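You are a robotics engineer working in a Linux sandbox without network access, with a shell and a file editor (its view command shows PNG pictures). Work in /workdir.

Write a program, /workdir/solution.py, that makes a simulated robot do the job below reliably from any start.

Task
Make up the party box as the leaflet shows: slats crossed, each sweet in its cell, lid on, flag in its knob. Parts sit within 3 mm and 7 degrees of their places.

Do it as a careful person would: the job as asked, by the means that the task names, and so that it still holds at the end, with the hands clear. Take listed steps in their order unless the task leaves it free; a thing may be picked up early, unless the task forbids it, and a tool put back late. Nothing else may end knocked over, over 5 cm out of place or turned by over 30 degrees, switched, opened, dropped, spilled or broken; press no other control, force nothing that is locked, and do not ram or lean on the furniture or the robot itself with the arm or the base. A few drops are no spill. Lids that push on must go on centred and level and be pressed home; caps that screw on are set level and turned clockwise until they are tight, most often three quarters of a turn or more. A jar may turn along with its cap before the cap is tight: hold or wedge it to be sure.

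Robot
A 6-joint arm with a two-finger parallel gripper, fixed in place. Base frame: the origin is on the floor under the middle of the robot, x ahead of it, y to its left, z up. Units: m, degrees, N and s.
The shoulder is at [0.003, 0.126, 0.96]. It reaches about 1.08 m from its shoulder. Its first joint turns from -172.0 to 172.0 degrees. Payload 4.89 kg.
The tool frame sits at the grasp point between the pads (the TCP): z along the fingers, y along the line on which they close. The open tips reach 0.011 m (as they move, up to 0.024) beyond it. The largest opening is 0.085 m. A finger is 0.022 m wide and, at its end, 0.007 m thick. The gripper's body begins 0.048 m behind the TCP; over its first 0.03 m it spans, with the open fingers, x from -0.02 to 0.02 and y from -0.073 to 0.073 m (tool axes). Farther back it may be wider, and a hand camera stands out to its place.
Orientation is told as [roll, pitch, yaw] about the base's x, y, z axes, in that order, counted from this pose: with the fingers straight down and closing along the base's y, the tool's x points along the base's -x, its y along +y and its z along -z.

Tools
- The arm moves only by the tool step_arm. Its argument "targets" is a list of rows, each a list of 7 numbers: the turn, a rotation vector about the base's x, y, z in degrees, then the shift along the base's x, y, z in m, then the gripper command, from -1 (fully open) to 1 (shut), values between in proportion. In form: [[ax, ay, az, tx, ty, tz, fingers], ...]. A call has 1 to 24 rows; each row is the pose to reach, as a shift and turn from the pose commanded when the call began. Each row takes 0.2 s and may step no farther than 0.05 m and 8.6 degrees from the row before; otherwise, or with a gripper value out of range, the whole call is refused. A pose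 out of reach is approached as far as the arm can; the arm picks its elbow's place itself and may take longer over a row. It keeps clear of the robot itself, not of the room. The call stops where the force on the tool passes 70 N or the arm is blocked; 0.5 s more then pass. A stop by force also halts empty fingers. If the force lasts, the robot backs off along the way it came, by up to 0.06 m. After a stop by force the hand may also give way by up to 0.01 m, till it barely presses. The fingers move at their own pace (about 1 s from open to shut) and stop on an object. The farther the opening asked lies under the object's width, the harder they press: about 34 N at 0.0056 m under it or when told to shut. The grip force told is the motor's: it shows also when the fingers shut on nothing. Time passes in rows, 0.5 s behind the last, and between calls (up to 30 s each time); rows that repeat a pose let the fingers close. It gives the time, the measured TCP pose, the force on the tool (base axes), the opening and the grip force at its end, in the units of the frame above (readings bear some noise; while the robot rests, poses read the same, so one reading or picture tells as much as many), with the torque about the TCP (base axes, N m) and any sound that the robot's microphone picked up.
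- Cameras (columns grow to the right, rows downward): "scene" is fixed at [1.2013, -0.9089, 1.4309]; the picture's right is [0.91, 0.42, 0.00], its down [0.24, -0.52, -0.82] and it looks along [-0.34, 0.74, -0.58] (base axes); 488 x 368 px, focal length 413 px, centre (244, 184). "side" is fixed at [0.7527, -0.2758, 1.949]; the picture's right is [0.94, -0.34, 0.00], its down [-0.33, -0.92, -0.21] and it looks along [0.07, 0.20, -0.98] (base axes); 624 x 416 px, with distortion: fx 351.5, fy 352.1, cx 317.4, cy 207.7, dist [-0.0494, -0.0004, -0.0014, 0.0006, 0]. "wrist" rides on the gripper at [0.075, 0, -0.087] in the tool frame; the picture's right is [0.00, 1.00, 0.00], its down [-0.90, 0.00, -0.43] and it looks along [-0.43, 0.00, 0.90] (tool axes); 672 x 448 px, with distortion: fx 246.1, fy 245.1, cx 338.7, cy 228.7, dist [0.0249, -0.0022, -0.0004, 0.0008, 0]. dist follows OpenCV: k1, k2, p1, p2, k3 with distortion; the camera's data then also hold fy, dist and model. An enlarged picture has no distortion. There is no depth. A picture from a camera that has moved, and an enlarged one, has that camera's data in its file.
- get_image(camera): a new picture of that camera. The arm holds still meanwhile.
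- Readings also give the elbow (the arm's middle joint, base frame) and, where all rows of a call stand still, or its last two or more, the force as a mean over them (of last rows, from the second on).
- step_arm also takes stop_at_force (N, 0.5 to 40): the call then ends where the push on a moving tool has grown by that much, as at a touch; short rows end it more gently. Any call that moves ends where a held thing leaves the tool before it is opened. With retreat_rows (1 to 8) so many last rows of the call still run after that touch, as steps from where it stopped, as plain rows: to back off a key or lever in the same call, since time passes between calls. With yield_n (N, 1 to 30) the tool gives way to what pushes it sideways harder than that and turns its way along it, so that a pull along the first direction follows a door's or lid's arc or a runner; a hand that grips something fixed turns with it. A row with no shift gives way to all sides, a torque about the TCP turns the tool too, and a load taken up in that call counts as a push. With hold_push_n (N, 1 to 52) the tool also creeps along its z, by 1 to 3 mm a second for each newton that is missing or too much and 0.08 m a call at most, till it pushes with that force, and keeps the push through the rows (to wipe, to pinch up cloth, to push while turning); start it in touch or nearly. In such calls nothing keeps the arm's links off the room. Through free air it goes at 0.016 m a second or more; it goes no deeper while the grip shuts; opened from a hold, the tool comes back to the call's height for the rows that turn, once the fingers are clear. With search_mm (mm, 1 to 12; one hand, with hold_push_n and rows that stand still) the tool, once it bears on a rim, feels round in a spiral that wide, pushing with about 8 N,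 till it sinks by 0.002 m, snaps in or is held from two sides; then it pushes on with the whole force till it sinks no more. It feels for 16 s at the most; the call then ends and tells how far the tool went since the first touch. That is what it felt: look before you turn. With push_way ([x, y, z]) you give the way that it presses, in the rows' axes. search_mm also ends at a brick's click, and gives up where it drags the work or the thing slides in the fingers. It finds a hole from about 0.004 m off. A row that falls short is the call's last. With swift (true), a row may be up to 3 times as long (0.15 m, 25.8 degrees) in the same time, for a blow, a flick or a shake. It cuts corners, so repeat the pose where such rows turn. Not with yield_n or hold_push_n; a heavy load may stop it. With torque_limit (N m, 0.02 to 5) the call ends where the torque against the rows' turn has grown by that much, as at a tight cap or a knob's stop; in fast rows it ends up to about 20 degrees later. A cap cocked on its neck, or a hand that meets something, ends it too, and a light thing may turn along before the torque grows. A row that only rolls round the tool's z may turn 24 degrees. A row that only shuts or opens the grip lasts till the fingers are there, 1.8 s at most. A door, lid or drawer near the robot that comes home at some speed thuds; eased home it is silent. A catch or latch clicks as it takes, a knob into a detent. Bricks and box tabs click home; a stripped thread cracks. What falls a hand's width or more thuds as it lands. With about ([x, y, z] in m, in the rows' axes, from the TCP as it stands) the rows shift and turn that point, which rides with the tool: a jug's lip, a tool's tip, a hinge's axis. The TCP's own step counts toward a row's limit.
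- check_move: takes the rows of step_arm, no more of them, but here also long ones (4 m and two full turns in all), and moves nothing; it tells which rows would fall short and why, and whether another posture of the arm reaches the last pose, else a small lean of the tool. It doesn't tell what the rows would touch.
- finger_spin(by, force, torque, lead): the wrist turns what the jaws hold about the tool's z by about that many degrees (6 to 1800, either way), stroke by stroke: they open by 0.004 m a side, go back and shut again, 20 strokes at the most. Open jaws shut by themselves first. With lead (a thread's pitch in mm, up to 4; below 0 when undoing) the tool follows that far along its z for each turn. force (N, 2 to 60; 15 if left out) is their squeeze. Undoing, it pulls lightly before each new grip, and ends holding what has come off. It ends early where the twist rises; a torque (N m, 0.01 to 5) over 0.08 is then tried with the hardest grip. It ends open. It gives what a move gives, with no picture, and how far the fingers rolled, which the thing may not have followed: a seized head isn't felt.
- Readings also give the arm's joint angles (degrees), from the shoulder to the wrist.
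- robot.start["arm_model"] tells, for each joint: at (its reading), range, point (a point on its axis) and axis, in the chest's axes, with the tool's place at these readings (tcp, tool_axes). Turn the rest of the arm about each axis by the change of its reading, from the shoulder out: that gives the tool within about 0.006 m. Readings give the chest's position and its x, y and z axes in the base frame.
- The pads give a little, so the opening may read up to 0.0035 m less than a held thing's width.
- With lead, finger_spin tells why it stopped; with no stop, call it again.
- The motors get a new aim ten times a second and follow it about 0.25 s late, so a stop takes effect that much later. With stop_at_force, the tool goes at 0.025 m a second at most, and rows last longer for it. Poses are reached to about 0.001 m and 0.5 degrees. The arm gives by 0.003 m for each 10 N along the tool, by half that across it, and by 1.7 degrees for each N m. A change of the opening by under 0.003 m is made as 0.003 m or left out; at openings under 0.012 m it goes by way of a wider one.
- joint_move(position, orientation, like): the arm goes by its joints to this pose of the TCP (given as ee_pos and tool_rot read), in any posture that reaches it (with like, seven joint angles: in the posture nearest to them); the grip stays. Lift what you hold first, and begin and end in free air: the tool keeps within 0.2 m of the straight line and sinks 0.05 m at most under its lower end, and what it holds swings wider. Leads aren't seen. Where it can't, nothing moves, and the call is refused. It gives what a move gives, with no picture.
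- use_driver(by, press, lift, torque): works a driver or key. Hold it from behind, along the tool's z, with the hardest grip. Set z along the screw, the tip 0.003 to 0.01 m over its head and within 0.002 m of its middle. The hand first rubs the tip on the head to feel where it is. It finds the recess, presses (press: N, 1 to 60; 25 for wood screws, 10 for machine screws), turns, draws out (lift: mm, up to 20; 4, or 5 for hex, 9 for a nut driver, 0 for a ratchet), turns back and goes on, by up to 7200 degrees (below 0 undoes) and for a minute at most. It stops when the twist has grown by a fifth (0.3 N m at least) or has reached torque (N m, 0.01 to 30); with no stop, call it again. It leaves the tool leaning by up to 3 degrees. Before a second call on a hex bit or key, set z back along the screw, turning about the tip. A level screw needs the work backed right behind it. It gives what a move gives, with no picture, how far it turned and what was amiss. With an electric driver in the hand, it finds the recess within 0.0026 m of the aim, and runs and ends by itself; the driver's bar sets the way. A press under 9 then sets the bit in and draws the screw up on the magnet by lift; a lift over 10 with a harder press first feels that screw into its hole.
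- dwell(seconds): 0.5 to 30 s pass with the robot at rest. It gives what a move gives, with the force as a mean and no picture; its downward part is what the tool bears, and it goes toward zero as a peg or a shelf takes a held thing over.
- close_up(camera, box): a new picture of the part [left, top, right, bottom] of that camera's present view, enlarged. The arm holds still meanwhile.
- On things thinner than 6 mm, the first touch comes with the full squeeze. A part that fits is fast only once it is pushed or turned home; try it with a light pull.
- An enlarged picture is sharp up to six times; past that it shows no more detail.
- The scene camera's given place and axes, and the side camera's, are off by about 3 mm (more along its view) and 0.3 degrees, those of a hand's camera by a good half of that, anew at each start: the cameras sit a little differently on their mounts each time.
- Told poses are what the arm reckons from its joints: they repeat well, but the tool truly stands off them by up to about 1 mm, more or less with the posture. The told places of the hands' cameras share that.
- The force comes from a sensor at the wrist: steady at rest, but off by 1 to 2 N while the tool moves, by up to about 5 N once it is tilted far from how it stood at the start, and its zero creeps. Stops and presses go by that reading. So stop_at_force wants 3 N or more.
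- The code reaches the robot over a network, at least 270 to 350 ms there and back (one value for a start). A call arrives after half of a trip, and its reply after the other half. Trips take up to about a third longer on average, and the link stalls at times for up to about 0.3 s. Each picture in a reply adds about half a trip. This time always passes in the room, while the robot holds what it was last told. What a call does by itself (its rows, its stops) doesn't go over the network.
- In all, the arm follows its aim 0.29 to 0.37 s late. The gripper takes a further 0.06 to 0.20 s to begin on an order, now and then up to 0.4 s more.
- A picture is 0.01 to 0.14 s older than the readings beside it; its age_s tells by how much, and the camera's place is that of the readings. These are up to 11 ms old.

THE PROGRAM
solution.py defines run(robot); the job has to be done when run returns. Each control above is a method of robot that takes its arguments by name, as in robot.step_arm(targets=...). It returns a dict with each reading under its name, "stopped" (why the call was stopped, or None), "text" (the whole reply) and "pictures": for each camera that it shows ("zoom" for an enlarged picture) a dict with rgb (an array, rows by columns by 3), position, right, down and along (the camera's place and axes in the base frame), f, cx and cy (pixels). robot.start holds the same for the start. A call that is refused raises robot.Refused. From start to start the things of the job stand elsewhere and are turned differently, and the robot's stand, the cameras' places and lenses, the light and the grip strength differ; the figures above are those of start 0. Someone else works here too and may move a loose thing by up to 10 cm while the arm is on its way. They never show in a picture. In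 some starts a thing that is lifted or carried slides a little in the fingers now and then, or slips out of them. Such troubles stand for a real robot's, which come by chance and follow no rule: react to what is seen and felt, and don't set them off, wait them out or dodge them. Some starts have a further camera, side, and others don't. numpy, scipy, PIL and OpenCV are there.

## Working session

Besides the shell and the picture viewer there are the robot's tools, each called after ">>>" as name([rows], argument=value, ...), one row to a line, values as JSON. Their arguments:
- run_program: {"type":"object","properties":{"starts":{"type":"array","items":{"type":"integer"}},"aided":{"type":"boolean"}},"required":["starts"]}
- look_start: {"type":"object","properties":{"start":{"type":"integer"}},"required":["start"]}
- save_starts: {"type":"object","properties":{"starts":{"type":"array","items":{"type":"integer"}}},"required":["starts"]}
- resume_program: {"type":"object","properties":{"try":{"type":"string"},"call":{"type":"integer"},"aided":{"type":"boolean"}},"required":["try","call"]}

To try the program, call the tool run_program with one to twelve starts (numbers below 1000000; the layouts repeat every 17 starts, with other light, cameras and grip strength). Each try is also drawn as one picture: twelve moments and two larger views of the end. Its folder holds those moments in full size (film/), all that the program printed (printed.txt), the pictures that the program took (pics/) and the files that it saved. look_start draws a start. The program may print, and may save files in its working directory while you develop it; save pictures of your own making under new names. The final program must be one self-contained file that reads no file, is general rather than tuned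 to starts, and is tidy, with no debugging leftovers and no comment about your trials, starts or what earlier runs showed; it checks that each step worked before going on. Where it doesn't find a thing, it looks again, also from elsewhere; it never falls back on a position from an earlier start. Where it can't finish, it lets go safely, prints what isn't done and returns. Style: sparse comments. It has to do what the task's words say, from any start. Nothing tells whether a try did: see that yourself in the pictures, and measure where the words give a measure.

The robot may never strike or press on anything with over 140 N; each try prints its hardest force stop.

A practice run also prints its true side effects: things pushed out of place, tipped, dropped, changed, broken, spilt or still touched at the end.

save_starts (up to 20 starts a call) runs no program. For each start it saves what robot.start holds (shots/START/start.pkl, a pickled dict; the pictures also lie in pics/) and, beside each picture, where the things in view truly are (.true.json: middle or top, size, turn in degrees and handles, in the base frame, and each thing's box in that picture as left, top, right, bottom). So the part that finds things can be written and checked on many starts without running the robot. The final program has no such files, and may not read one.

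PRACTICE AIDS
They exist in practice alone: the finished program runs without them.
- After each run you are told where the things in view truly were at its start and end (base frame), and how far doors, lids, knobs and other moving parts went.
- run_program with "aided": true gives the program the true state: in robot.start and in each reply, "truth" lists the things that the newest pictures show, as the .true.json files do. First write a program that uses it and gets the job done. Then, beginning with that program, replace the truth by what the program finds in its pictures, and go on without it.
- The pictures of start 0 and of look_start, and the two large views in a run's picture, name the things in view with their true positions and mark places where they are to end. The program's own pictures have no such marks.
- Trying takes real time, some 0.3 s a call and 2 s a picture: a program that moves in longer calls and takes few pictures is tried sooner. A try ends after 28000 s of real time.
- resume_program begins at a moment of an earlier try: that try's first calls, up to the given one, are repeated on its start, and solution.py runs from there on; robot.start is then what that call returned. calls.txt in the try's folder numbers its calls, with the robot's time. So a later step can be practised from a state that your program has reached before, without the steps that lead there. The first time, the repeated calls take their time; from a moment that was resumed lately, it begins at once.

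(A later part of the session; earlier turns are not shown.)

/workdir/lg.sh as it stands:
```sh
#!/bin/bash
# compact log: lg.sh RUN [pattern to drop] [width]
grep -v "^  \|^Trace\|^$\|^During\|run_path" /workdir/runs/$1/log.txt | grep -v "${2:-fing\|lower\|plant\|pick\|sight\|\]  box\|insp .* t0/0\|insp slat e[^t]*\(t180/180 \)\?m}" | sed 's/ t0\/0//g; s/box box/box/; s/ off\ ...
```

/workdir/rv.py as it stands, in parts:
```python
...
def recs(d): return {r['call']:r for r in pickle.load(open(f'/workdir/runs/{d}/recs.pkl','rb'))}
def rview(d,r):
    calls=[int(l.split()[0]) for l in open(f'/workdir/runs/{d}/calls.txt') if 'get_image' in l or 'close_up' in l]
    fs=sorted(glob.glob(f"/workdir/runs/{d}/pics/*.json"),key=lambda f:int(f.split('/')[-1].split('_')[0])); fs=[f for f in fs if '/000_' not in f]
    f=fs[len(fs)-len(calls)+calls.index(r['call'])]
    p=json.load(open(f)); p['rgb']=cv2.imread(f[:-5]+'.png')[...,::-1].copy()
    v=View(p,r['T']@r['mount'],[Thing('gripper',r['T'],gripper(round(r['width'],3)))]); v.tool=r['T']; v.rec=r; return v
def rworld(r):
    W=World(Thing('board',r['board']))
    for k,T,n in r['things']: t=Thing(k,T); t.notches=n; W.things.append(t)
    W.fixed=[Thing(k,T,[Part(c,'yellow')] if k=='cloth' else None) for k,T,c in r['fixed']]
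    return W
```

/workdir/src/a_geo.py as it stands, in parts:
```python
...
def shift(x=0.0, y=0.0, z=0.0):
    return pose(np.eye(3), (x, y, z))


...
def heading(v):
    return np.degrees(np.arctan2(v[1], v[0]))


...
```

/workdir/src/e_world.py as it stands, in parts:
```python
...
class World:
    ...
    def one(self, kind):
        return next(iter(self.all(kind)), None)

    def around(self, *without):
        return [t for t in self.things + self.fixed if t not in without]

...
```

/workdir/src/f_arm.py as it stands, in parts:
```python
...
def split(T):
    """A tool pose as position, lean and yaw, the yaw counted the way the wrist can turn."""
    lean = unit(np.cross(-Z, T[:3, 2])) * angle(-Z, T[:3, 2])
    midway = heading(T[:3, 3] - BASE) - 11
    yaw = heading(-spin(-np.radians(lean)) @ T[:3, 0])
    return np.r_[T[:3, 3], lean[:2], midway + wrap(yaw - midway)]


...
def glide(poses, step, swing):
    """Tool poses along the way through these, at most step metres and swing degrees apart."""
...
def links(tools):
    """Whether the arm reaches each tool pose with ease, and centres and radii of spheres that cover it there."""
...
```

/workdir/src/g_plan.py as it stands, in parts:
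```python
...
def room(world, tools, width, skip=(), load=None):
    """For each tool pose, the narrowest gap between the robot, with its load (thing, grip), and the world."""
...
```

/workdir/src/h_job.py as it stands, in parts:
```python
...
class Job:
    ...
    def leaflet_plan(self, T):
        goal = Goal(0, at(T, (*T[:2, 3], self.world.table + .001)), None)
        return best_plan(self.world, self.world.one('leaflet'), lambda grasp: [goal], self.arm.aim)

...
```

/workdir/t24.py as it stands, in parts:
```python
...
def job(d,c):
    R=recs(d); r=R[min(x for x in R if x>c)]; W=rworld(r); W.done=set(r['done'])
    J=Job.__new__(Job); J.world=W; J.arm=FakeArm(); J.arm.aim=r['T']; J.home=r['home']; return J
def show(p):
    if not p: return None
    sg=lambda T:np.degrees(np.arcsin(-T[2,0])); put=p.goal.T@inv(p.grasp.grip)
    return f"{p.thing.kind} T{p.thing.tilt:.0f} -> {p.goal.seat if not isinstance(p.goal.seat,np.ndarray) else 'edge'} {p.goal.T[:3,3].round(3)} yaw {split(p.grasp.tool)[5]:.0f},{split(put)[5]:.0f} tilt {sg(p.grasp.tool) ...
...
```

```bash
cd /workdir && ./lg.sh 035_start5 | sed -n '/== lid/,$p' | head -70
```

```text
[450] == lid [ 0.738 -0.585  0.753] T0 -> 13 [ 0.777 -0.23   0.759] yaw -118,-120 c-3.3
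[472]  insp flag e0.4,-0.5,0.8 y-0.4 t7/7 m0.89 
[472] == flag [ 0.66  -0.389  0.753] T7 -> 14 [ 0.777 -0.231  0.808] yaw -90,-90 tilt -7,0 c0.6
[479] INJECT drop flag [ 0.748 -0.273  0.929]
[496] survey 16 slat 0.78 | coco 0.51 | coco 0.53 | stra 0.47 | leaf 0.56
[512] survey 16 slat 0.78 | coco 0.51 | coco 0.53 | stra 0.47 | leaf 0.53
[533] survey 16 slat 0.78 | coco 0.51 | coco 0.53 | stra 0.47 | leaf 0.56
[555] survey 16 slat 0.78 | coco 0.51 | coco 0.53 | stra 0.47 | leaf 0.57
[576] survey 16 slat 0.78 | coco 0.51 | coco 0.53 | stra 0.47 | leaf 0.58
[597] survey 16 slat 0.78 | coco 0.51 | coco 0.53 | stra 0.47 | leaf 0.54
[618] survey 16 slat 0.78 | coco 0.51 | coco 0.53 | stra 0.47 | leaf 0.57
[639] survey 16 slat 0.78 | coco 0.51 | coco 0.53 | stra 0.47 | leaf 0.54
[660] survey 17 slat 0.78 | coco 0.51 | coco 0.53 | stra 0.47 | leaf 0.55 | flag 0.48 T90
[670] SETBACK in inspect the flag is not where it was ['flag e-213.4,585.1,-14.3 y-7.1 t90/87 m0.23']
[686] survey 17 slat 0.78 | coco 0.51 | coco 0.53 | stra 0.47 | leaf 0.56 | flag 0.47
[696] SETBACK in inspect the flag is not where it was ['flag e-173.7,635.6,26.2 y-1.1 t3/87 m0.10']
[713] survey 17 slat 0.78 | coco 0.51 | coco 0.53 | stra 0.47 | leaf 0.51 | flag 0.49 T10
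[723] SETBACK in inspect the flag is not where it was ['flag e-173.0,653.6,25.5 y0.6 t15/87 m0.03']
[739] survey 16 slat 0.78 | coco 0.51 | coco 0.53 | stra 0.47 | leaf 0.52
[755] survey 16 slat 0.78 | coco 0.51 | coco 0.53 | stra 0.47 | leaf 0.54
[776] survey 16 slat 0.78 | coco 0.51 | coco 0.53 | stra 0.47 | leaf 0.56
[797] survey 16 slat 0.78 | coco 0.51 | coco 0.53 | stra 0.47
[819] survey 17 slat 0.78 | coco 0.51 | coco 0.53 | stra 0.47 | leaf 0.57 | flag 0.45 T24
[829] == leaflet [ 0.452 -0.215  0.742] T0 -> None [ 0.431 -0.706  0.742] yaw -89,-90 c0.2
[847] SETBACK in inspect the flag is not where it was ['flag e-228.4,167.7,39.1 y-31.6 t35/87 m0.05']
[854] SETBACK in travel no clear way for the arm []
[870] survey 17 slat 0.78 | coco 0.51 | coco 0.53 | stra 0.47 | leaf 0.56 | flag 0.66 T92
[880]  insp flag e0.2,-0.3,1.1 y-0.8 t87/87 m0.89 
[880] == drag flag e0.2,-0.3,1.1 y-0.8 t87/87 m0.89
[885] SETBACK in drag the flag had to be drawn clear ['flag e0.2,-0.3,1.1 y-0.8 t87/87 m0.89']
[902] survey 17 slat 0.78 | coco 0.51 | coco 0.53 | stra 0.47 | leaf 0.38 | flag 0.79 T89
[912]  insp flag e0.1,-0.9,1.4 y-0.5 t90/90 m0.88 
[912] == flag [ 0.762 -0.529  0.755] T90 -> 14 [ 0.778 -0.231  0.808] yaw 83,-0 tilt -50,40 c11.8
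[919] SETBACK in grip the flag could not be gripped ['flag e0.1,-0.9,1.4 y-0.5 t90/90 m0.88']
[919] Traceback (most recent call last):
[919] END [0, 1, 2, 3, 4, 5, 6, 7, 8, 9, 10, 11, 12, 13] t 2440.0 cpu 446
```

```bash
cd /workdir && for s in 6 13 8 1; do echo "#### $s"; ./lg.sh 035_start$s | grep -B1 -E 'SETBACK' | grep -v 'slipped\|INJECT\|^--' | cut -c1-150; done | head -120
```

```text
#### 6
[636] == leaflet [ 0.521 -0.669  0.74 ] T0 -> None [ 0.555 -0.18   0.741] yaw -89,-90 c0.5
[641] SETBACK in travel no clear way for the arm []
[641] SETBACK in travel no clear way for the arm []
[697] survey 17 leaf 0.39 | lid 0.59 | choc 0.75 | coco 0.57 | coco 0.54 | fudg 0.59 | fudg 0.58
[702] SETBACK in travel no clear way for the arm []
[739] == leaflet [ 0.516 -0.668  0.74 ] T0 -> None [ 0.555 -0.18   0.741] yaw -88,-90 c0.6
[744] SETBACK in travel no clear way for the arm []
[744] SETBACK in travel no clear way for the arm []
[773] == leaflet [ 0.515 -0.668  0.74 ] T0 -> None [ 0.555 -0.18   0.741] yaw -87,-90 c0.7
[778] SETBACK in travel no clear way for the arm []
[778] SETBACK in travel no clear way for the arm []
[806] == leaflet [ 0.507 -0.668  0.741] T0 -> None [ 0.555 -0.18   0.741] yaw -86,-90 c0.9
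[812] SETBACK in travel no clear way for the arm []
[812] SETBACK in travel no clear way for the arm []
[840] == leaflet [ 0.506 -0.668  0.74 ] T0 -> None [ 0.555 -0.18   0.741] yaw -85,-90 c0.6
[859] SETBACK in inspect the coconut is not where it was ['cocon e-227.4,-543.7,-18.1 t47/0 m0.04']
[922] == leaflet [ 0.551 -0.181  0.74 ] T0 -> None [ 0.524 -0.67   0.741] yaw -90,-90 c0.3
[927] SETBACK in travel no clear way for the arm []
[977] == leaflet [ 0.546 -0.181  0.74 ] T0 -> None [ 0.524 -0.67   0.741] yaw -89,-90 c0.4
[995] SETBACK in inspect the coconut is not where it was ['cocon e-182.8,-40.9,-18.1 m0.10']
[1075] == leaflet [ 0.519 -0.669  0.74 ] T0 -> None [ 0.555 -0.18   0.741] yaw -89,-90 c1.0
[1081] SETBACK in travel no clear way for the arm []
[1081] SETBACK in travel no clear way for the arm []
[1109] == leaflet [ 0.515 -0.67   0.74 ] T0 -> None [ 0.555 -0.18   0.741] yaw -89,-90 c0.9
[1115] SETBACK in travel no clear way for the arm []
[1115] SETBACK in travel no clear way for the arm []
[1144] == leaflet [ 0.515 -0.669  0.74 ] T0 -> None [ 0.555 -0.18   0.741] yaw -88,-90 c0.5
[1149] SETBACK in travel no clear way for the arm []
[1149] SETBACK in travel no clear way for the arm []
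#### 13
[333] SETBACK in travel no clear way for the arm []
[334] SETBACK in travel no clear way for the arm []
[335] SETBACK in travel no clear way for the arm []
[488] == leaflet [ 0.565 -0.582  0.74 ] T0 -> None [ 0.6   -0.093  0.74 ] yaw -90,-91 c0.4
[501] SETBACK in inspect the leaflet is not where it was ['leafl e-6.1,54.9,-0.6 y-0.1 m0.38']
#### 8
[174] == leaflet [ 0.554 -0.23   0.741] T0 -> None [ 0.525 -0.721  0.741] yaw -90,-90 c0.2
[188] SETBACK in travel no clear way for the arm []
[237] survey 17 leaf 0.41 | choc 0.72 | choc 0.59 | fudg 0.55
[246] SETBACK in inspect the chocolate is not where it was ['choco e79.9,0.2,0.1 m0.00']
[669] == leaflet [ 0.528 -0.718  0.741] T0 -> None [ 0.557 -0.231  0.741] yaw -89,-90 c0.5
[682] SETBACK in inspect the leaflet is not where it was ['leafl e-6.8,52.0,0.3 y-0.4 m0.34']
#### 1
[101] STOP stopped in row 1: the held thing left the tool; the commande
[110] SETBACK in grip the slat could not be gripped ['slat e-0.1,-0.1,0.8 y-0.2 t90/90 m0.92']
[168] == slat [ 0.789 -0.011  0.754] T90 -> edge [ 0.616 -0.499  0.757] yaw 30,90 c12.3
[182] SETBACK in grip the slat could not be gripped ['slat e0.3,-0.1,0.8 y0.5 t90/90 m0.92']
[429] SETBACK in travel no clear way for the arm []
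```

```bash
cd /workdir && cat t21.py t24.py rv.py bench.py
```

```text
from rv import *
import sys
# survey views: crops around given points  RUN:CALL:x,y,z
rows=[]
for a in sys.argv[1:]:
    d,c,p=a.split(':'); R=recs(d); cs=sorted(x for x in R if x<=int(c))[-5:]; V=[rview(d,R[x]) for x in cs]; p=np.array(eval(p))
    rows.append(np.hstack([crop(v,im,p,.04,120) for v in V for im in (v.rgb[...,::-1].copy(),cls(v))]))
cv2.imwrite('v/a.png',np.vstack(rows))
from rv import *
import sys
class FakeArm: pass
def job(d,c):
    R=recs(d); r=R[min(x for x in R if x>c)]; W=rworld(r); W.done=set(r['done'])
    J=Job.__new__(Job); J.world=W; J.arm=FakeArm(); J.arm.aim=r['T']; J.home=r['home']; return J
def show(p):
    if not p: return None
    sg=lambda T:np.degrees(np.arcsin(-T[2,0])); put=p.goal.T@inv(p.grasp.grip)
    return f"{p.thing.kind} T{p.thing.tilt:.0f} -> {p.goal.seat if not isinstance(p.goal.seat,np.ndarray) else 'edge'} {p.goal.T[:3,3].round(3)} yaw {split(p.grasp.tool)[5]:.0f},{split(put)[5]:.0f} tilt {sg(p.grasp.tool):.0f},{sg(put):.0f} lean {angle(p.grasp.tool[:3,2],-Z):.0f},{angle(put[:3,2],-Z):.0f} w{p.grasp.width} c{p.cost:.1f}"
if __name__=='__main__':
    J=job('034_start13',265); W=J.world
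    for t in W.all('chocolate'): print(t.p,t.tilt,heading(t.T[:3,2]))
    print(W.one('leaflet').p, J.home[:3,3])
    t=max(W.all('chocolate'),key=lambda t:t.tilt); u=[x for x in W.all('chocolate') if x.p[0]>1.03 and x is not t][0]
    for th in (t,u):
        H=list(holds(th)); tools=np.array([f@shift(0,0,dp-fingertip(w)) for c,f,dp,w,T in H]); ok=links(tools)[0]; print('reach',ok.sum())
        for a in [(0,0)]+ASIDES:
            W.one('leaflet').T=J.home@shift(*a); G=list(grasps(W,th)); print(a,len(G), show(J.leaflet_plan(W.one('leaflet').T)) if 0 else '', show(J.plan_for(th,'seat',{4,5})), show(J.plan_for(th,'move',{4,5})))
    for a in ASIDES:
        W.one('leaflet').T=J.home; print(a,show(J.leaflet_plan(J.home@shift(*a))))
# recorded runs made with the dev harness
from dv import *
def recs(d): return {r['call']:r for r in pickle.load(open(f'/workdir/runs/{d}/recs.pkl','rb'))}
def rview(d,r):
    calls=[int(l.split()[0]) for l in open(f'/workdir/runs/{d}/calls.txt') if 'get_image' in l or 'close_up' in l]
    fs=sorted(glob.glob(f"/workdir/runs/{d}/pics/*.json"),key=lambda f:int(f.split('/')[-1].split('_')[0])); fs=[f for f in fs if '/000_' not in f]
    f=fs[len(fs)-len(calls)+calls.index(r['call'])]
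    p=json.load(open(f)); p['rgb']=cv2.imread(f[:-5]+'.png')[...,::-1].copy()
    v=View(p,r['T']@r['mount'],[Thing('gripper',r['T'],gripper(round(r['width'],3)))]); v.tool=r['T']; v.rec=r; return v
def rworld(r):
    W=World(Thing('board',r['board']))
    for k,T,n in r['things']: t=Thing(k,T); t.notches=n; W.things.append(t)
    W.fixed=[Thing(k,T,[Part(c,'yellow')] if k=='cloth' else None) for k,T,c in r['fixed']]
    return W
# bench.py [pattern]: replays every recorded survey from scratch, compares with the truth
from rv import *
import sys,re,os
from multiprocessing import Pool
def cases(pat):
    out=[]
    for f in sorted(glob.glob(f'/workdir/runs/{pat}/log.txt')):
        d=f.split('/')[-2]
        if not os.path.exists(f'/workdir/runs/{d}/recs.pkl'): continue
        cs=[int(m) for m in re.findall(r'^\[(\d+)\] survey',open(f).read(),re.M)]
        if cs and cs[0]<20: out+=[(d,c) for c in cs[:4]]
    return out
def one(a):
    d,c=a; R=recs(d); cs=sorted(x for x in R if x<=c)[-7 if d>'035' else -5:]
    try: V=[rview(d,R[x]) for x in cs]
    except Exception as e: return f'{d}:{c} no pics'
    L=[]
    for x in cs:
        for t in truths(R[x]['truth']):
            if not any(o.kind==t.kind and norm(o.centre-t.centre)<.004 for o in L): L.append(t)
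    if not L: return f'{d}:{c} no truth'
    W=World(Thing('board',R[cs[0]]['board'])); t0=time.process_time(); W.survey(V); s=''
    mid=lambda t:apply(t.T,np.array([0,0,OFF.get(t.kind,0)]))
    for t in L:
        e=min([(norm(mid(o)-t.centre),o.match,o.tilt) for o in W.all(t.kind)],default=(9,0,0))
        if e[0]>(.012 if t.kind!='leaflet' else .02): s+=f' MISS {t.kind}{t.centre} T{t.true_tilt} e{e[0]*1000:.0f}'
        elif t.kind in CELLS and abs(e[2]-t.true_tilt)>25: s+=f' tilt {t.kind[:4]} {e[2]:.0f}/{t.true_tilt}'
        elif e[1]<.46: s+=f' weak {t.kind[:4]} {e[1]:.2f}'
    for o in W.things:
        if o.kind not in('leaflet','box') and all(norm(mid(o)-t.centre)>.012 for t in L if t.kind==o.kind): s+=f' FALSE {o.kind}{o.p.round(2)} {o.match:.2f}'
    return f'{d}:{c} n{len(W.things)} {time.process_time()-t0:.0f}s'+s
if __name__=='__main__':
    C=[c for p in sys.argv[1:] for c in (cases(p) if ':' not in p else [(p.split(':')[0],int(p.split(':')[1]))])]
    with Pool(2) as P:
        res=P.map(one,C,1)
    ok=[r for r in res if len(r.split())==3]
    print(len(ok),'clean of',len(res),'mean t',np.mean([float(r.split()[2][:-1]) for r in res if r.split()[1][0]=='n' and r.split()[1]!='no']))
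    print('\n'.join(r for r in res if r not in ok))
```

```bash
cd /workdir && sed -i 's/\[-5:\]/[-7:]/' t21.py && python t21.py 035_start5:496:0.767,-0.486,0.754 035_start5:512:0.767,-0.486,0.754 035_start5:533:0.767,-0.486,0.754 && python - <<'E'
from rv import *
d='035_start5'; R=recs(d); cs=sorted(x for x in R if x<=496)[-7:]; V=[rview(d,R[x]) for x in cs]
cv2.imwrite('v/b.png',np.vstack([np.hstack([cv2.resize(v.rgb[...,::-1],None,fx=.6,fy=.6) for v in (V+V)[k:k+4]]) for k in (0,4)]))
E
```

```text
(no output)
```

View /workdir/v/a.png

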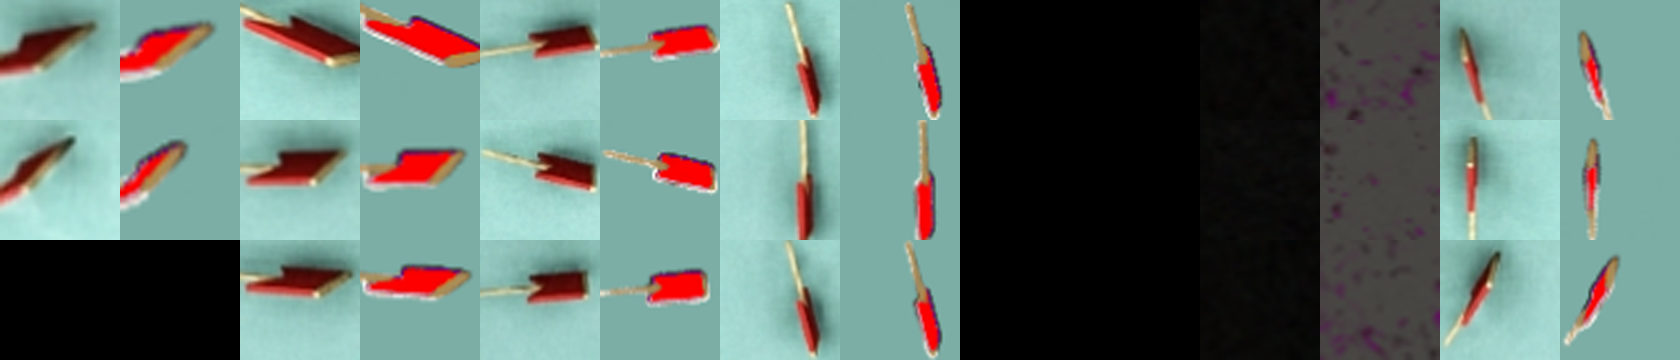

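View /workdir/v/b.png

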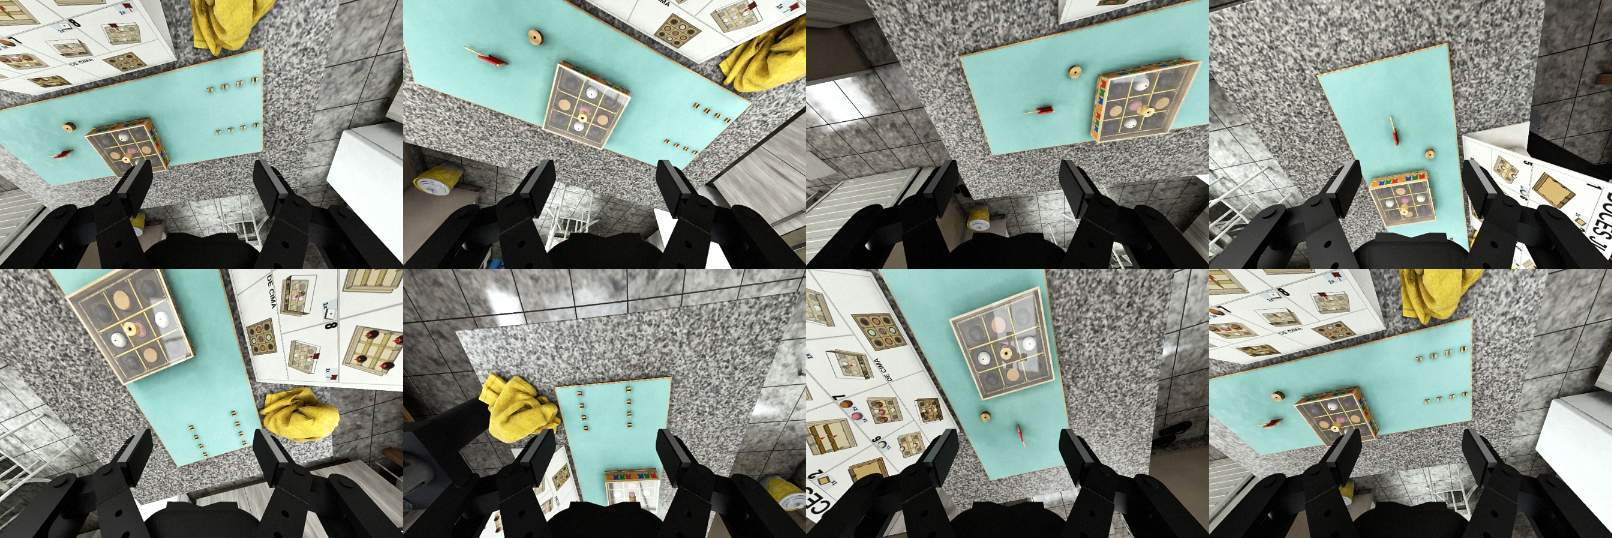

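```bash
cd /workdir && for s in 1 6 7 8 13; do echo "#### $s"; ./lg.sh 035_start$s 'fing\|lower\|sight\|\]  box' | sed -n '/== flag/,$p' | grep -v survey | head -14| cut -c1-140; done; sed -n '/^\[912\] ==/,/SETBACK/p' runs/035_start5/log.txt; sed -n '912,920p' runs/035_start5/calls.txt;  sed -n '/^\[10[0-9]\]/,/SETBACK in grip/p' runs/035_start1/log.txt | cut -c1-200 | head -12;  sed -n '/^\[168\] ==/,/SETBACK in grip/p' runs/035_start1/log.txt
```

```text
#### 1
[792] == flag [ 0.71  -0.339  0.752] T7 -> 14 [ 0.827 -0.181  0.806] yaw 90,90 tilt 7,0 c0.5
[797]  pick flag e0.2,-0.2,-0.2 y-0.2 t7/7 m0.87 w 0.0043 25.2
[803]  plant True [-0.4, 1.5, 3.0]
[811] END [0, 1, 2, 3, 4, 5, 6, 7, 8, 9, 10, 11, 12, 13, 14] t 2233.1 cpu 450
#### 6
[1235] == flag [ 0.759 -0.34   0.752] T7 -> 14 [ 0.878 -0.18   0.806] yaw -90,-90 tilt -7,0 c0.5
[1240]  pick flag e-0.5,-0.9,-0.1 y-0.4 t7/7 m0.88 w 0.0043 29.7
[1246]  plant True [0.3, 0.8, 1.6]
[1253] == straighten T5.1
[1258]  pick flag e-0.8,-1.1,-0.1 y-0.0 t5/5 m0.88 w 0.0043 29.6
[1261]  plant True [0.0, 1.5, 3.9]
[1268] == straighten T4.7
[1273]  pick flag e-0.4,-1.1,-0.0 y-0.2 t5/5 m0.89 w 0.0043 29.8
[1276]  plant True [0.8, 0.3, 4.5]
[1283] == straighten T4.9
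[1288]  pick flag e-0.1,-0.4,-0.4 y-0.4 t5/5 m0.89 w 0.0043 30.0
[1291]  plant True [0.5, 1.1, 1.1]
[1298] == straighten T5.0
[1303]  pick flag e-0.9,-1.4,-0.5 y-0.3 t5/5 m0.88 w 0.0043 29.9
#### 7
[421] == flag [ 0.76  -0.289  0.753] T7 -> 14 [ 0.877 -0.132  0.807] yaw -90,-91 tilt -7,0 c0.5
[426]  pick flag e0.6,0.2,0.7 y-0.4 t7/7 m0.89 w 0.0045 34.6
[428] INJECT drop flag [ 0.878 -0.132  0.928]
[450] == flag [ 0.878 -0.132  0.807] T5 -> 14 [ 0.878 -0.132  0.807] yaw -82,-91 tilt 5,0 c0.7
[455]  pick flag e0.6,0.0,0.7 y0.2 t5/5 m0.90 w 0.0045 34.5
[457] INJECT drop flag [ 0.878 -0.133  0.93 ]
[479] == straighten T5.5
[484]  pick flag e0.0,0.9,1.0 y0.6 t5/5 m0.91 w 0.0045 34.2
[487]  plant True [-0.1, -0.3, 1.2]
[494] == straighten T4.9
[499]  pick flag e-0.1,0.7,0.4 y-0.2 t5/5 m0.90 w 0.0045 34.5
[502]  plant True [-0.3, -0.4, 1.6]
[510] END [0, 1, 2, 3, 4, 5, 6, 7, 8, 9, 10, 11, 12, 13, 14] t 1289.1 cpu 167
#### 8
[567] == flag [ 0.76  -0.389  0.752] T7 -> 14 [ 0.877 -0.232  0.807] yaw -91,-90 tilt -7,0 c0.6
[572]  pick flag e0.1,-0.2,-0.0 y-0.5 t7/7 m0.86 w 0.0043 33.2
[574] INJECT drop flag [ 0.78  -0.373  0.928]
[601]  insp flag e-0.4,0.6,0.8 y-0.0 t91/90 m0.91 
[601] == flag [ 0.801 -0.374  0.755] T91 -> 14 [ 0.877 -0.232  0.807] yaw -90,-0 tilt -11,80 c12.2
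[606]  pick flag e-0.4,0.6,0.8 y-0.0 t91/90 m0.91 w 0.038 17.3
[613]  plant True [-1.1, 3.2, 3.1]
[620] == straighten T5.2
[625]  pick flag e0.1,0.2,0.1 y-0.5 t5/5 m0.89 w 0.0043 33.0
[628]  plant True [0.1, 2.0, -0.2]
[635] == straighten T5.1
[640]  pick flag e-0.4,0.8,0.1 y1.1 t5/5 m0.87 w 0.0043 32.4
[643]  plant True [0.0, 1.6, 0.7]
[650] == straighten T4.8
#### 13
[466] == flag [ 0.81  -0.239  0.751] T7 -> 14 [ 0.927 -0.081  0.806] yaw -90,-90 tilt -7,0 c0.5
[471]  pick flag e-0.1,0.2,-0.8 y-0.2 t7/7 m0.87 w 0.0044 31.9
[477]  plant True [-0.4, -0.4, 0.0]
[488]  insp leafl e-2.3,1.2,0.1 y1.5 m0.48 
[488] == leaflet [ 0.565 -0.582  0.74 ] T0 -> None [ 0.6   -0.093  0.74 ] yaw -90,-91 c0.4
[492]  pick leafl e-2.3,1.2,0.1 y1.5 m0.48 w 0.0032 30.6
[501] SETBACK in inspect the leaflet is not where it was ['leafl e-6.1,54.9,-0.6 y-0.1 m0.38']
[526]  insp leafl e-6.6,-0.2,0.5 y-0.0 m0.58 
[526] == leaflet [ 0.603 -0.14   0.741] T0 -> None [ 0.6   -0.093  0.74 ] yaw 89,89 c0.3
[530]  pick leafl e-6.6,-0.2,0.5 y-0.0 m0.58 w 0.0032 30.5
[540]  insp leafl e-5.9,0.9,0.0 y0.4 m0.52 
[541] END [0, 1, 2, 3, 4, 5, 6, 7, 8, 9, 10, 11, 12, 13, 14] t 1376.2 cpu 137
[912] == flag [ 0.762 -0.529  0.755] T90 -> 14 [ 0.778 -0.231  0.808] yaw 83,-0 tilt -50,40 w0.038 c11.8 t=2425
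[919] SETBACK in grip the flag could not be gripped ['flag e0.1,-0.9,1.4 y-0.5 t90/90 m0.88']
912 2425.1 s get_image
913 2431.8 s step_arm
914 2433.6 s step_arm
915 2433.8 s get_image
916 2435.1 s step_arm
917 2437.0 s step_arm
918 2438.1 s step_arm
919 2440.0 s step_arm
[101] STOP stopped in row 1: the held thing left the tool; the commande
[110] SETBACK in grip the slat could not be gripped ['slat e-0.1,-0.1,0.8 y-0.2 t90/90 m0.92']
[168] == slat [ 0.789 -0.011  0.754] T90 -> edge [ 0.616 -0.499  0.757] yaw 30,90 tilt 0,0 w0.024 c12.3 t=523
[182] SETBACK in grip the slat could not be gripped ['slat e0.3,-0.1,0.8 y0.5 t90/90 m0.92']
```

```bash
cd /workdir && grep -h -A6 '== leaflet' runs/03[245]*/log.txt | grep -E '== leaflet|insp leaf|SETBACK|lower|FORCE' | cut -c1-120 | head -70
```

```text
[197] == leaflet [ 0.606 -0.125  0.741] T0 -> None [ 0.578 -0.621  0.743] yaw 92,90 tilt 0,0 w0.003 c0.3 t=492
[204]  lower -0.9 [0.2, 1.4, -1.1]
[210]  insp leafl e-9.6,5.1,0.3 y-0.9 t0/0 m0.41 
[492] == leaflet [ 0.577 -0.621  0.741] T0 -> None [ 0.608 -0.131  0.743] yaw -89,-90 tilt 0,0 w0.003 c0.2 t=1163
[499]  lower 5.3 [0.2, 1.5, -1.5]
[506]  insp leafl e-2.7,4.7,1.0 y2.7 t0/0 m0.42 
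[267] == leaflet [ 0.556 -0.228  0.74 ] T0 -> None [ 0.524 -0.717  0.743] yaw -88,-90 tilt 0,0 w0.003 c0.1 t=745
[274]  lower -1.0 [-0.9, 1.0, -0.1]
[280] SETBACK in inspect the leaflet is not where it was ['leafl e-0.5,17.0,0.1 y3.0 t0/0 m0.23']
[603] == leaflet [ 0.526 -0.71   0.74 ] T0 -> None [ 0.555 -0.227  0.743] yaw -88,-90 tilt 0,0 w0.003 c0.2 t=1600
[610]  lower -1.3 [-0.6, 0.0, -1.1]
[617]  insp leafl e-3.0,5.5,0.1 y1.8 t0/0 m0.43 
[146] == leaflet [ 0.554 -0.179  0.74 ] T0 -> None [ 0.523 -0.667  0.74 ] yaw -89,-90 tilt 0,0 w0.003 c0.6 t=367
[153]  lower 3.3 [-0.5, 0.6, -1.1]
[159] SETBACK in inspect the leaflet is not where it was ['leafl e-0.6,21.7,-0.2 y3.2 t0/0 m0.23']
[171] SETBACK in survey not everything is in sight []
[207] == leaflet [ 0.6   -0.091  0.74 ] T0 -> None [ 0.564 -0.582  0.74 ] yaw -90,-91 tilt 0,0 w0.003 c0.4 t=541
[214]  lower 1.1 [-1.2, -0.1, -2.7]
[220]  insp leafl e-2.2,1.0,0.1 y1.5 t0/0 m0.47 
[488] == leaflet [ 0.565 -0.582  0.74 ] T0 -> None [ 0.6   -0.093  0.74 ] yaw -90,-91 tilt 0,0 w0.003 c0.4 t=1244
[495]  lower 6.3 [-1.4, -0.1, -0.3]
[501] SETBACK in inspect the leaflet is not where it was ['leafl e-6.1,54.9,-0.6 y-0.1 t0/0 m0.38']
[526] == leaflet [ 0.603 -0.14   0.741] T0 -> None [ 0.6   -0.093  0.74 ] yaw 89,89 tilt 0,0 w0.003 c0.3 t=1340
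[533]  lower 2.3 [-0.8, 0.2, -2.3]
[540]  insp leafl e-5.9,0.9,0.0 y0.4 t0/0 m0.52 
[829] == leaflet [ 0.452 -0.215  0.742] T0 -> None [ 0.431 -0.706  0.742] yaw -89,-90 tilt 0,0 w0.003 c0.2 t=2206
[836]  lower 1.8 [-0.8, 0.5, -3.7]
[842]  insp leafl e-2.9,0.1,1.4 y0.6 t0/0 m0.43 
[847] SETBACK in inspect the flag is not where it was ['flag e-228.4,167.7,39.1 y-31.6 t35/87 m0.05']
[854] SETBACK in travel no clear way for the arm []
[207] == leaflet [ 0.554 -0.18   0.74 ] T0 -> None [ 0.524 -0.67   0.741] yaw -90,-90 tilt 0,0 w0.003 c0.2 t=528
[214]  lower 2.4 [-0.4, 0.3, -1.7]
[220]  insp leafl e-4.2,0.4,0.2 y1.6 t0/0 m0.42 
[636] == leaflet [ 0.521 -0.669  0.74 ] T0 -> None [ 0.555 -0.18   0.741] yaw -89,-90 tilt 0,0 w0.003 c0.5 t=1722
[641] SETBACK in travel no clear way for the arm []
[641] SETBACK in travel no clear way for the arm []
[642]  lower 293.9 [0.1, 0.7, -1.1]
[739] == leaflet [ 0.516 -0.668  0.74 ] T0 -> None [ 0.555 -0.18   0.741] yaw -88,-90 tilt 0,0 w0.003 c0.6 t=2055
[744] SETBACK in travel no clear way for the arm []
[744] SETBACK in travel no clear way for the arm []
[745]  lower 292.8 [-0.2, 0.7, -0.9]
[773] == leaflet [ 0.515 -0.668  0.74 ] T0 -> None [ 0.555 -0.18   0.741] yaw -87,-90 tilt 0,0 w0.003 c0.7 t=2172
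[778] SETBACK in travel no clear way for the arm []
[778] SETBACK in travel no clear way for the arm []
[779]  lower 294.9 [-0.4, 1.1, -0.4]
[806] == leaflet [ 0.507 -0.668  0.741] T0 -> None [ 0.555 -0.18   0.741] yaw -86,-90 tilt 0,0 w0.003 c0.9 t=2281
[812] SETBACK in travel no clear way for the arm []
[812] SETBACK in travel no clear way for the arm []
[813]  lower 293.6 [-0.7, 0.9, -1.2]
[840] == leaflet [ 0.506 -0.668  0.74 ] T0 -> None [ 0.555 -0.18   0.741] yaw -85,-90 tilt 0,0 w0.003 c0.6 t=2398
[847]  lower 1.0 [-0.6, 0.6, -0.2]
[853]  insp leafl e-5.2,-0.2,0.7 y0.1 t0/0 m0.53 
[859] SETBACK in inspect the coconut is not where it was ['cocon e-227.4,-543.7,-18.1 t47/0 m0.04']
[922] == leaflet [ 0.551 -0.181  0.74 ] T0 -> None [ 0.524 -0.67   0.741] yaw -90,-90 tilt 0,0 w0.003 c0.3 t=2658
[927] SETBACK in travel no clear way for the arm []
[929]  lower 4.0 [-1.4, 1.1, -0.6]
[977] == leaflet [ 0.546 -0.181  0.74 ] T0 -> None [ 0.524 -0.67   0.741] yaw -89,-90 tilt 0,0 w0.003 c0.4 t=2821
[984]  lower 2.6 [-0.3, 1.1, -0.8]
[990]  insp leafl e-4.0,-0.1,0.2 y1.4 t0/0 m0.45 
[995] SETBACK in inspect the coconut is not where it was ['cocon e-182.8,-40.9,-18.1 t0/0 m0.10']
[1075] == leaflet [ 0.519 -0.669  0.74 ] T0 -> None [ 0.555 -0.18   0.741] yaw -89,-90 tilt 0,0 w0.003 c1.0 t=3136
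[1081] SETBACK in travel no clear way for the arm []
[1081] SETBACK in travel no clear way for the arm []
[1082]  lower 294.3 [-0.9, 1.6, 0.5]
[1109] == leaflet [ 0.515 -0.67   0.74 ] T0 -> None [ 0.555 -0.18   0.741] yaw -89,-90 tilt 0,0 w0.003 c0.9 t=3250
[1115] SETBACK in travel no clear way for the arm []
[1115] SETBACK in travel no clear way for the arm []
[1116]  lower 295.2 [0.0, 0.6, 0.0]
[1144] == leaflet [ 0.515 -0.669  0.74 ] T0 -> None [ 0.555 -0.18   0.741] yaw -88,-90 tilt 0,0 w0.003 c0.5 t=3374
[1149] SETBACK in travel no clear way for the arm []
```

```bash
cd /workdir && cat > t26.py <<'E'
from t24 import *
import sys
J=job('035_start6',int(sys.argv[1]) if len(sys.argv)>1 else 738); W=J.world
L=W.one('leaflet'); print(L.p,heading(L.T[:3,0]),J.home[:3,3],W.table)
for t in W.things+W.fixed: print(t.kind,t.p.round(3),end='; ')
p=J.leaflet_plan(J.home); print(); print(show(p))
a=shift(0,0,.008)@p.grasp.tool; b=shift(0,0,.008)@p.goal.T@inv(p.grasp.grip)
tools=glide([a,b],.03,5); print(links(tools)[0].astype(int))
print((room(W,tools,.003,[L],(L,p.grasp.grip))*1000).round(1))
for t in W.around(L):
    W2=copy(W); W2.things=[t]; W2.fixed=[]
    g=room(W2,tools,.003,[L],(L,p.grasp.grip))
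    if g.min()<.015: print(t.kind,(g*1000).round(1))
for dz in (.02,.05,.1,.15): print(dz,links(shift(0,0,dz)@tools)[0].astype(int))
E
python t26.py
```

```text
[ 0.5216 -0.6767  0.7399] 2.8014626308972983 [ 0.5553 -0.1803  0.7407] 0.7398737237670509
leaflet [ 0.522 -0.677  0.74 ]; box [ 0.877 -0.179  0.752]; lid [ 0.821 -0.507  0.752]; flag [ 0.76  -0.338  0.751]; slat [ 0.877 -0.151  0.769]; slat [ 0.877 -0.207  0.769]; slat [ 0.849 -0.179  0.769]; slat [ 0.905 -0.18   0.769]; chocolate [ 0.82  -0.235  0.774]; chocolate [ 0.933 -0.125  0.774]; chocolate [ 0.821 -0.124  0.774]; chocolate [ 0.933 -0.235  0.774]; coconut [ 0.599 -0.514  0.757]; coconut [ 0.82  -0.179  0.774]; strawberry [ 0.834 -0.063  0.769]; fudge [ 0.877 -0.123  0.774]; fudge [ 0.876 -0.235  0.774]; cloth [ 0.  0. -0.]; rack [0.81  0.195 0.764]; rack [0.81  0.154 0.764]; rack [0.81  0.235 0.764]; rack [0.81  0.113 0.764]; stand [ 0.758 -0.339  0.752]; 
leaflet T0 -> None [ 0.555 -0.18   0.741] yaw -87,-90 tilt 0,0 lean 29,29 w0.003 c0.7
[1 1 1 1 1 1 1 1 1 1 1 1 1 1 1 1 1]
[-4.2 -2.1 -2.1 -2.2 -2.3 -2.3 -2.4 -2.4 -2.5 -2.5 -2.4 -2.4 -7.5 12.5 20.  20.  20. ]
coconut [-4.2 -2.1 -2.1 -2.2 -2.3 -2.3 -2.4 -2.4 -2.5 -2.5 -2.4 -2.4 -7.5 12.5 20.  20.  20. ]
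0.02 [1 1 1 1 1 1 1 1 1 1 1 1 1 1 1 1 1]
0.05 [1 1 1 1 1 1 1 1 1 1 1 1 1 1 1 1 1]
0.1 [1 1 1 1 1 1 1 1 1 1 1 1 1 1 1 1 1]
0.15 [1 1 1 1 1 1 1 1 1 1 1 1 1 1 1 1 1]
```

```bash
cd /workdir && python t21.py 035_start6:697:0.599,-0.514,0.757 035_start6:697:0.933,-0.179,0.775 035_start6:697:0.82,-0.179,0.775; ./lg.sh 035_start6 | sed -n '/^\[563\]/,/^\[739\]/p' | cut -c1-200
```

```text
[563] == strawberry [0.84  0.315 0.757] T0 -> 10 [ 0.877 -0.18   0.797] yaw 90,89 c0.8
[572] INJECT drop strawberry [ 0.872 -0.123  0.836]
[589] survey 16 leaf 0.38 | lid 0.58 | flag 0.68 T8 | choc 0.77 | coco 0.50 | coco 0.50 T42 | fudg 0.57
[605] survey 16 leaf 0.38 | lid 0.56 | choc 0.77 | coco 0.51 | coco 0.49 T46 | fudg 0.57
[610] == strawberry [ 0.87  -0.122  0.807] T0 -> None [0.803 0.02  0.77 ] yaw 125,120 c0.6
[615] STOP stopped in row 1: the held thing left the tool; the commande
[636] == leaflet [ 0.521 -0.669  0.74 ] T0 -> None [ 0.555 -0.18   0.741] yaw -89,-90 c0.5
[641] SETBACK in travel no clear way for the arm []
[641] SETBACK in travel no clear way for the arm []
[659] survey 17 leaf 0.40 | lid 0.56 | choc 0.74 | coco 0.52 | coco 0.51 | fudg 0.56 | fudg 0.56
[669] == strawberry [0.804 0.02  0.769] T0 -> 10 [ 0.877 -0.18   0.797] yaw -45,-0 c1.0
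[680] INJECT drop strawberry [ 0.834 -0.064  0.837]
[697] survey 17 leaf 0.39 | lid 0.59 | choc 0.75 | coco 0.57 | coco 0.54 | fudg 0.59 | fudg 0.58
[702] SETBACK in travel no clear way for the arm []
[719] survey 17 leaf 0.55 | lid 0.56 | flag 0.69 T9 | choc 0.74 | coco 0.58 T44 | coco 0.53 | fudg 0.59 | fudg 0.59
[724] == centre chocolate
[739] == leaflet [ 0.516 -0.668  0.74 ] T0 -> None [ 0.555 -0.18   0.741] yaw -88,-90 c0.6
```

View /workdir/v/a.png

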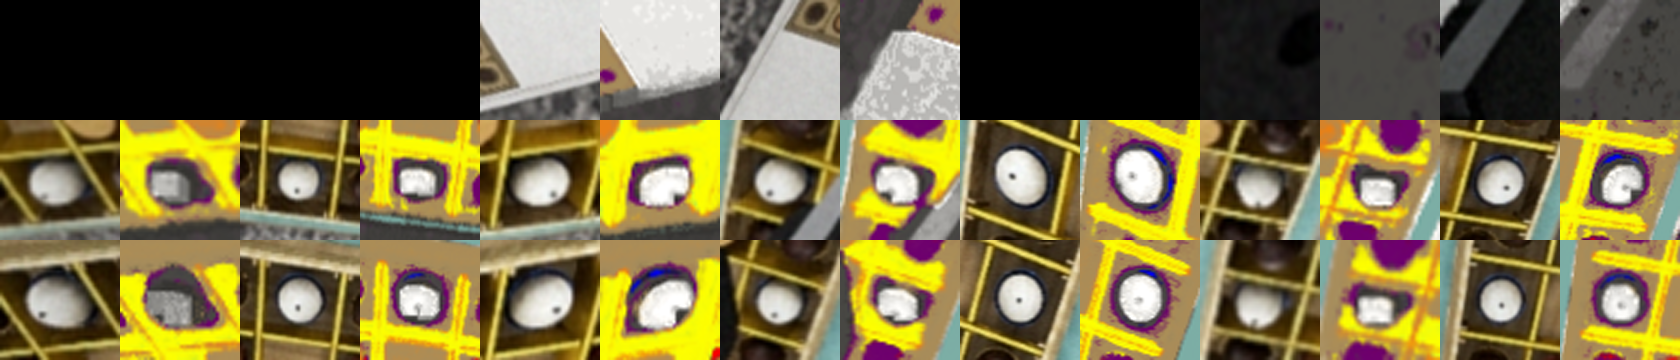

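```bash
cd /workdir && ./lg.sh 035_start13 NONE | grep -B7 -m1 'no clear' | cut -c1-150; ./lg.sh 035_start8 NONE | grep -B5 -m1 'no clear'| cut -c1-150; ./lg.sh 035_start1 NONE | grep -B5 -m1 'no clear'| cut -c1-150; cat > t27.py <<'E'
from t24 import *
for d,c in (('035_start13',332),('035_start8',187),('035_start1',428),('035_start5',852)):
    R=recs(d); r=R[max(x for x in R if x<=c+1)]; W=rworld(r); T=r['T']
    print(d,r['call'],split(T).round(3),links(T[None])[0],room(W,T[None],.085), [(dz,links((shift(0,0,dz)@T)[None])[0][0]) for dz in (.02,.05,.1,.15)])
E
python t27.py
```

```text
[320]  box e-0.3,-0.1,-0.7 y-0.1 m0.82 cocon e0.1,-0.2,-1.0 m0.50 off9:-0.5,-0.2,0.2 TRUE -1.0,0.0,0.5
[324]  insp cocon e-0.5,0.3,-0.9 m0.67 
[324] == coconut [0.98  0.082 0.768] T0 -> 8 [ 0.983 -0.081  0.797] yaw -15,-0 tilt 4,4 c1.4
[329]  fing 0.0320 0.0363 13.4
[329]  pick cocon e-0.5,0.3,-0.9 m0.67 w 0.0363 13.4
[331] INJECT drop coconut [ 0.981 -0.081  0.836]
[332] SETBACK in fingers it slipped out of the fingers []
[333] SETBACK in travel no clear way for the arm []
[174] == leaflet [ 0.554 -0.23   0.741] T0 -> None [ 0.525 -0.721  0.741] yaw -90,-90 c0.2
[178]  fing 0.0000 0.0033 31.6
[178]  pick leafl e-5.6,0.4,0.6 y0.1 m0.50 w 0.0033 31.6
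[181]  lower 5.1 [-0.6, 1.7, -2.1]
[188]  insp leafl e-2.8,1.5,0.5 y1.0 m0.48 
[188] SETBACK in travel no clear way for the arm []
[414] == slat [ 0.826 -0.193  0.782] T179 -> 3 [ 0.826 -0.21   0.77 ] yaw 0,-0 c0.4
[419]  fing 0.0000 0.0028 22.9
[419]  pick slat e-0.1,0.2,0.4 y0.2 t179/180 m0.85 w 0.0028 22.9
[421] INJECT drop slat [ 0.826 -0.21   0.843]
[422] SETBACK in fingers it slipped out of the fingers []
[429] SETBACK in travel no clear way for the arm []
035_start13 326 [  0.976   0.084   0.832  -0.759  -3.939 -15.19 ] [ True] [0.02] [(0.02, np.True_), (0.05, np.True_), (0.1, np.False_), (0.15, np.False_)]
035_start8 188 [  0.525  -0.643   1.169 -15.1    -0.075  89.913] [ True] [0.02] [(0.02, np.True_), (0.05, np.True_), (0.1, np.False_), (0.15, np.False_)]
035_start1 429 [ 0.675 -0.424  1.093  2.507 -7.807 17.8  ] [ True] [0.02] [(0.02, np.True_), (0.05, np.True_), (0.1, np.True_), (0.15, np.True_)]
035_start5 852 [ 0.657 -0.232  1.094  0.172 -8.198  1.2  ] [ True] [0.02] [(0.02, np.True_), (0.05, np.True_), (0.1, np.True_), (0.15, np.True_)]
```

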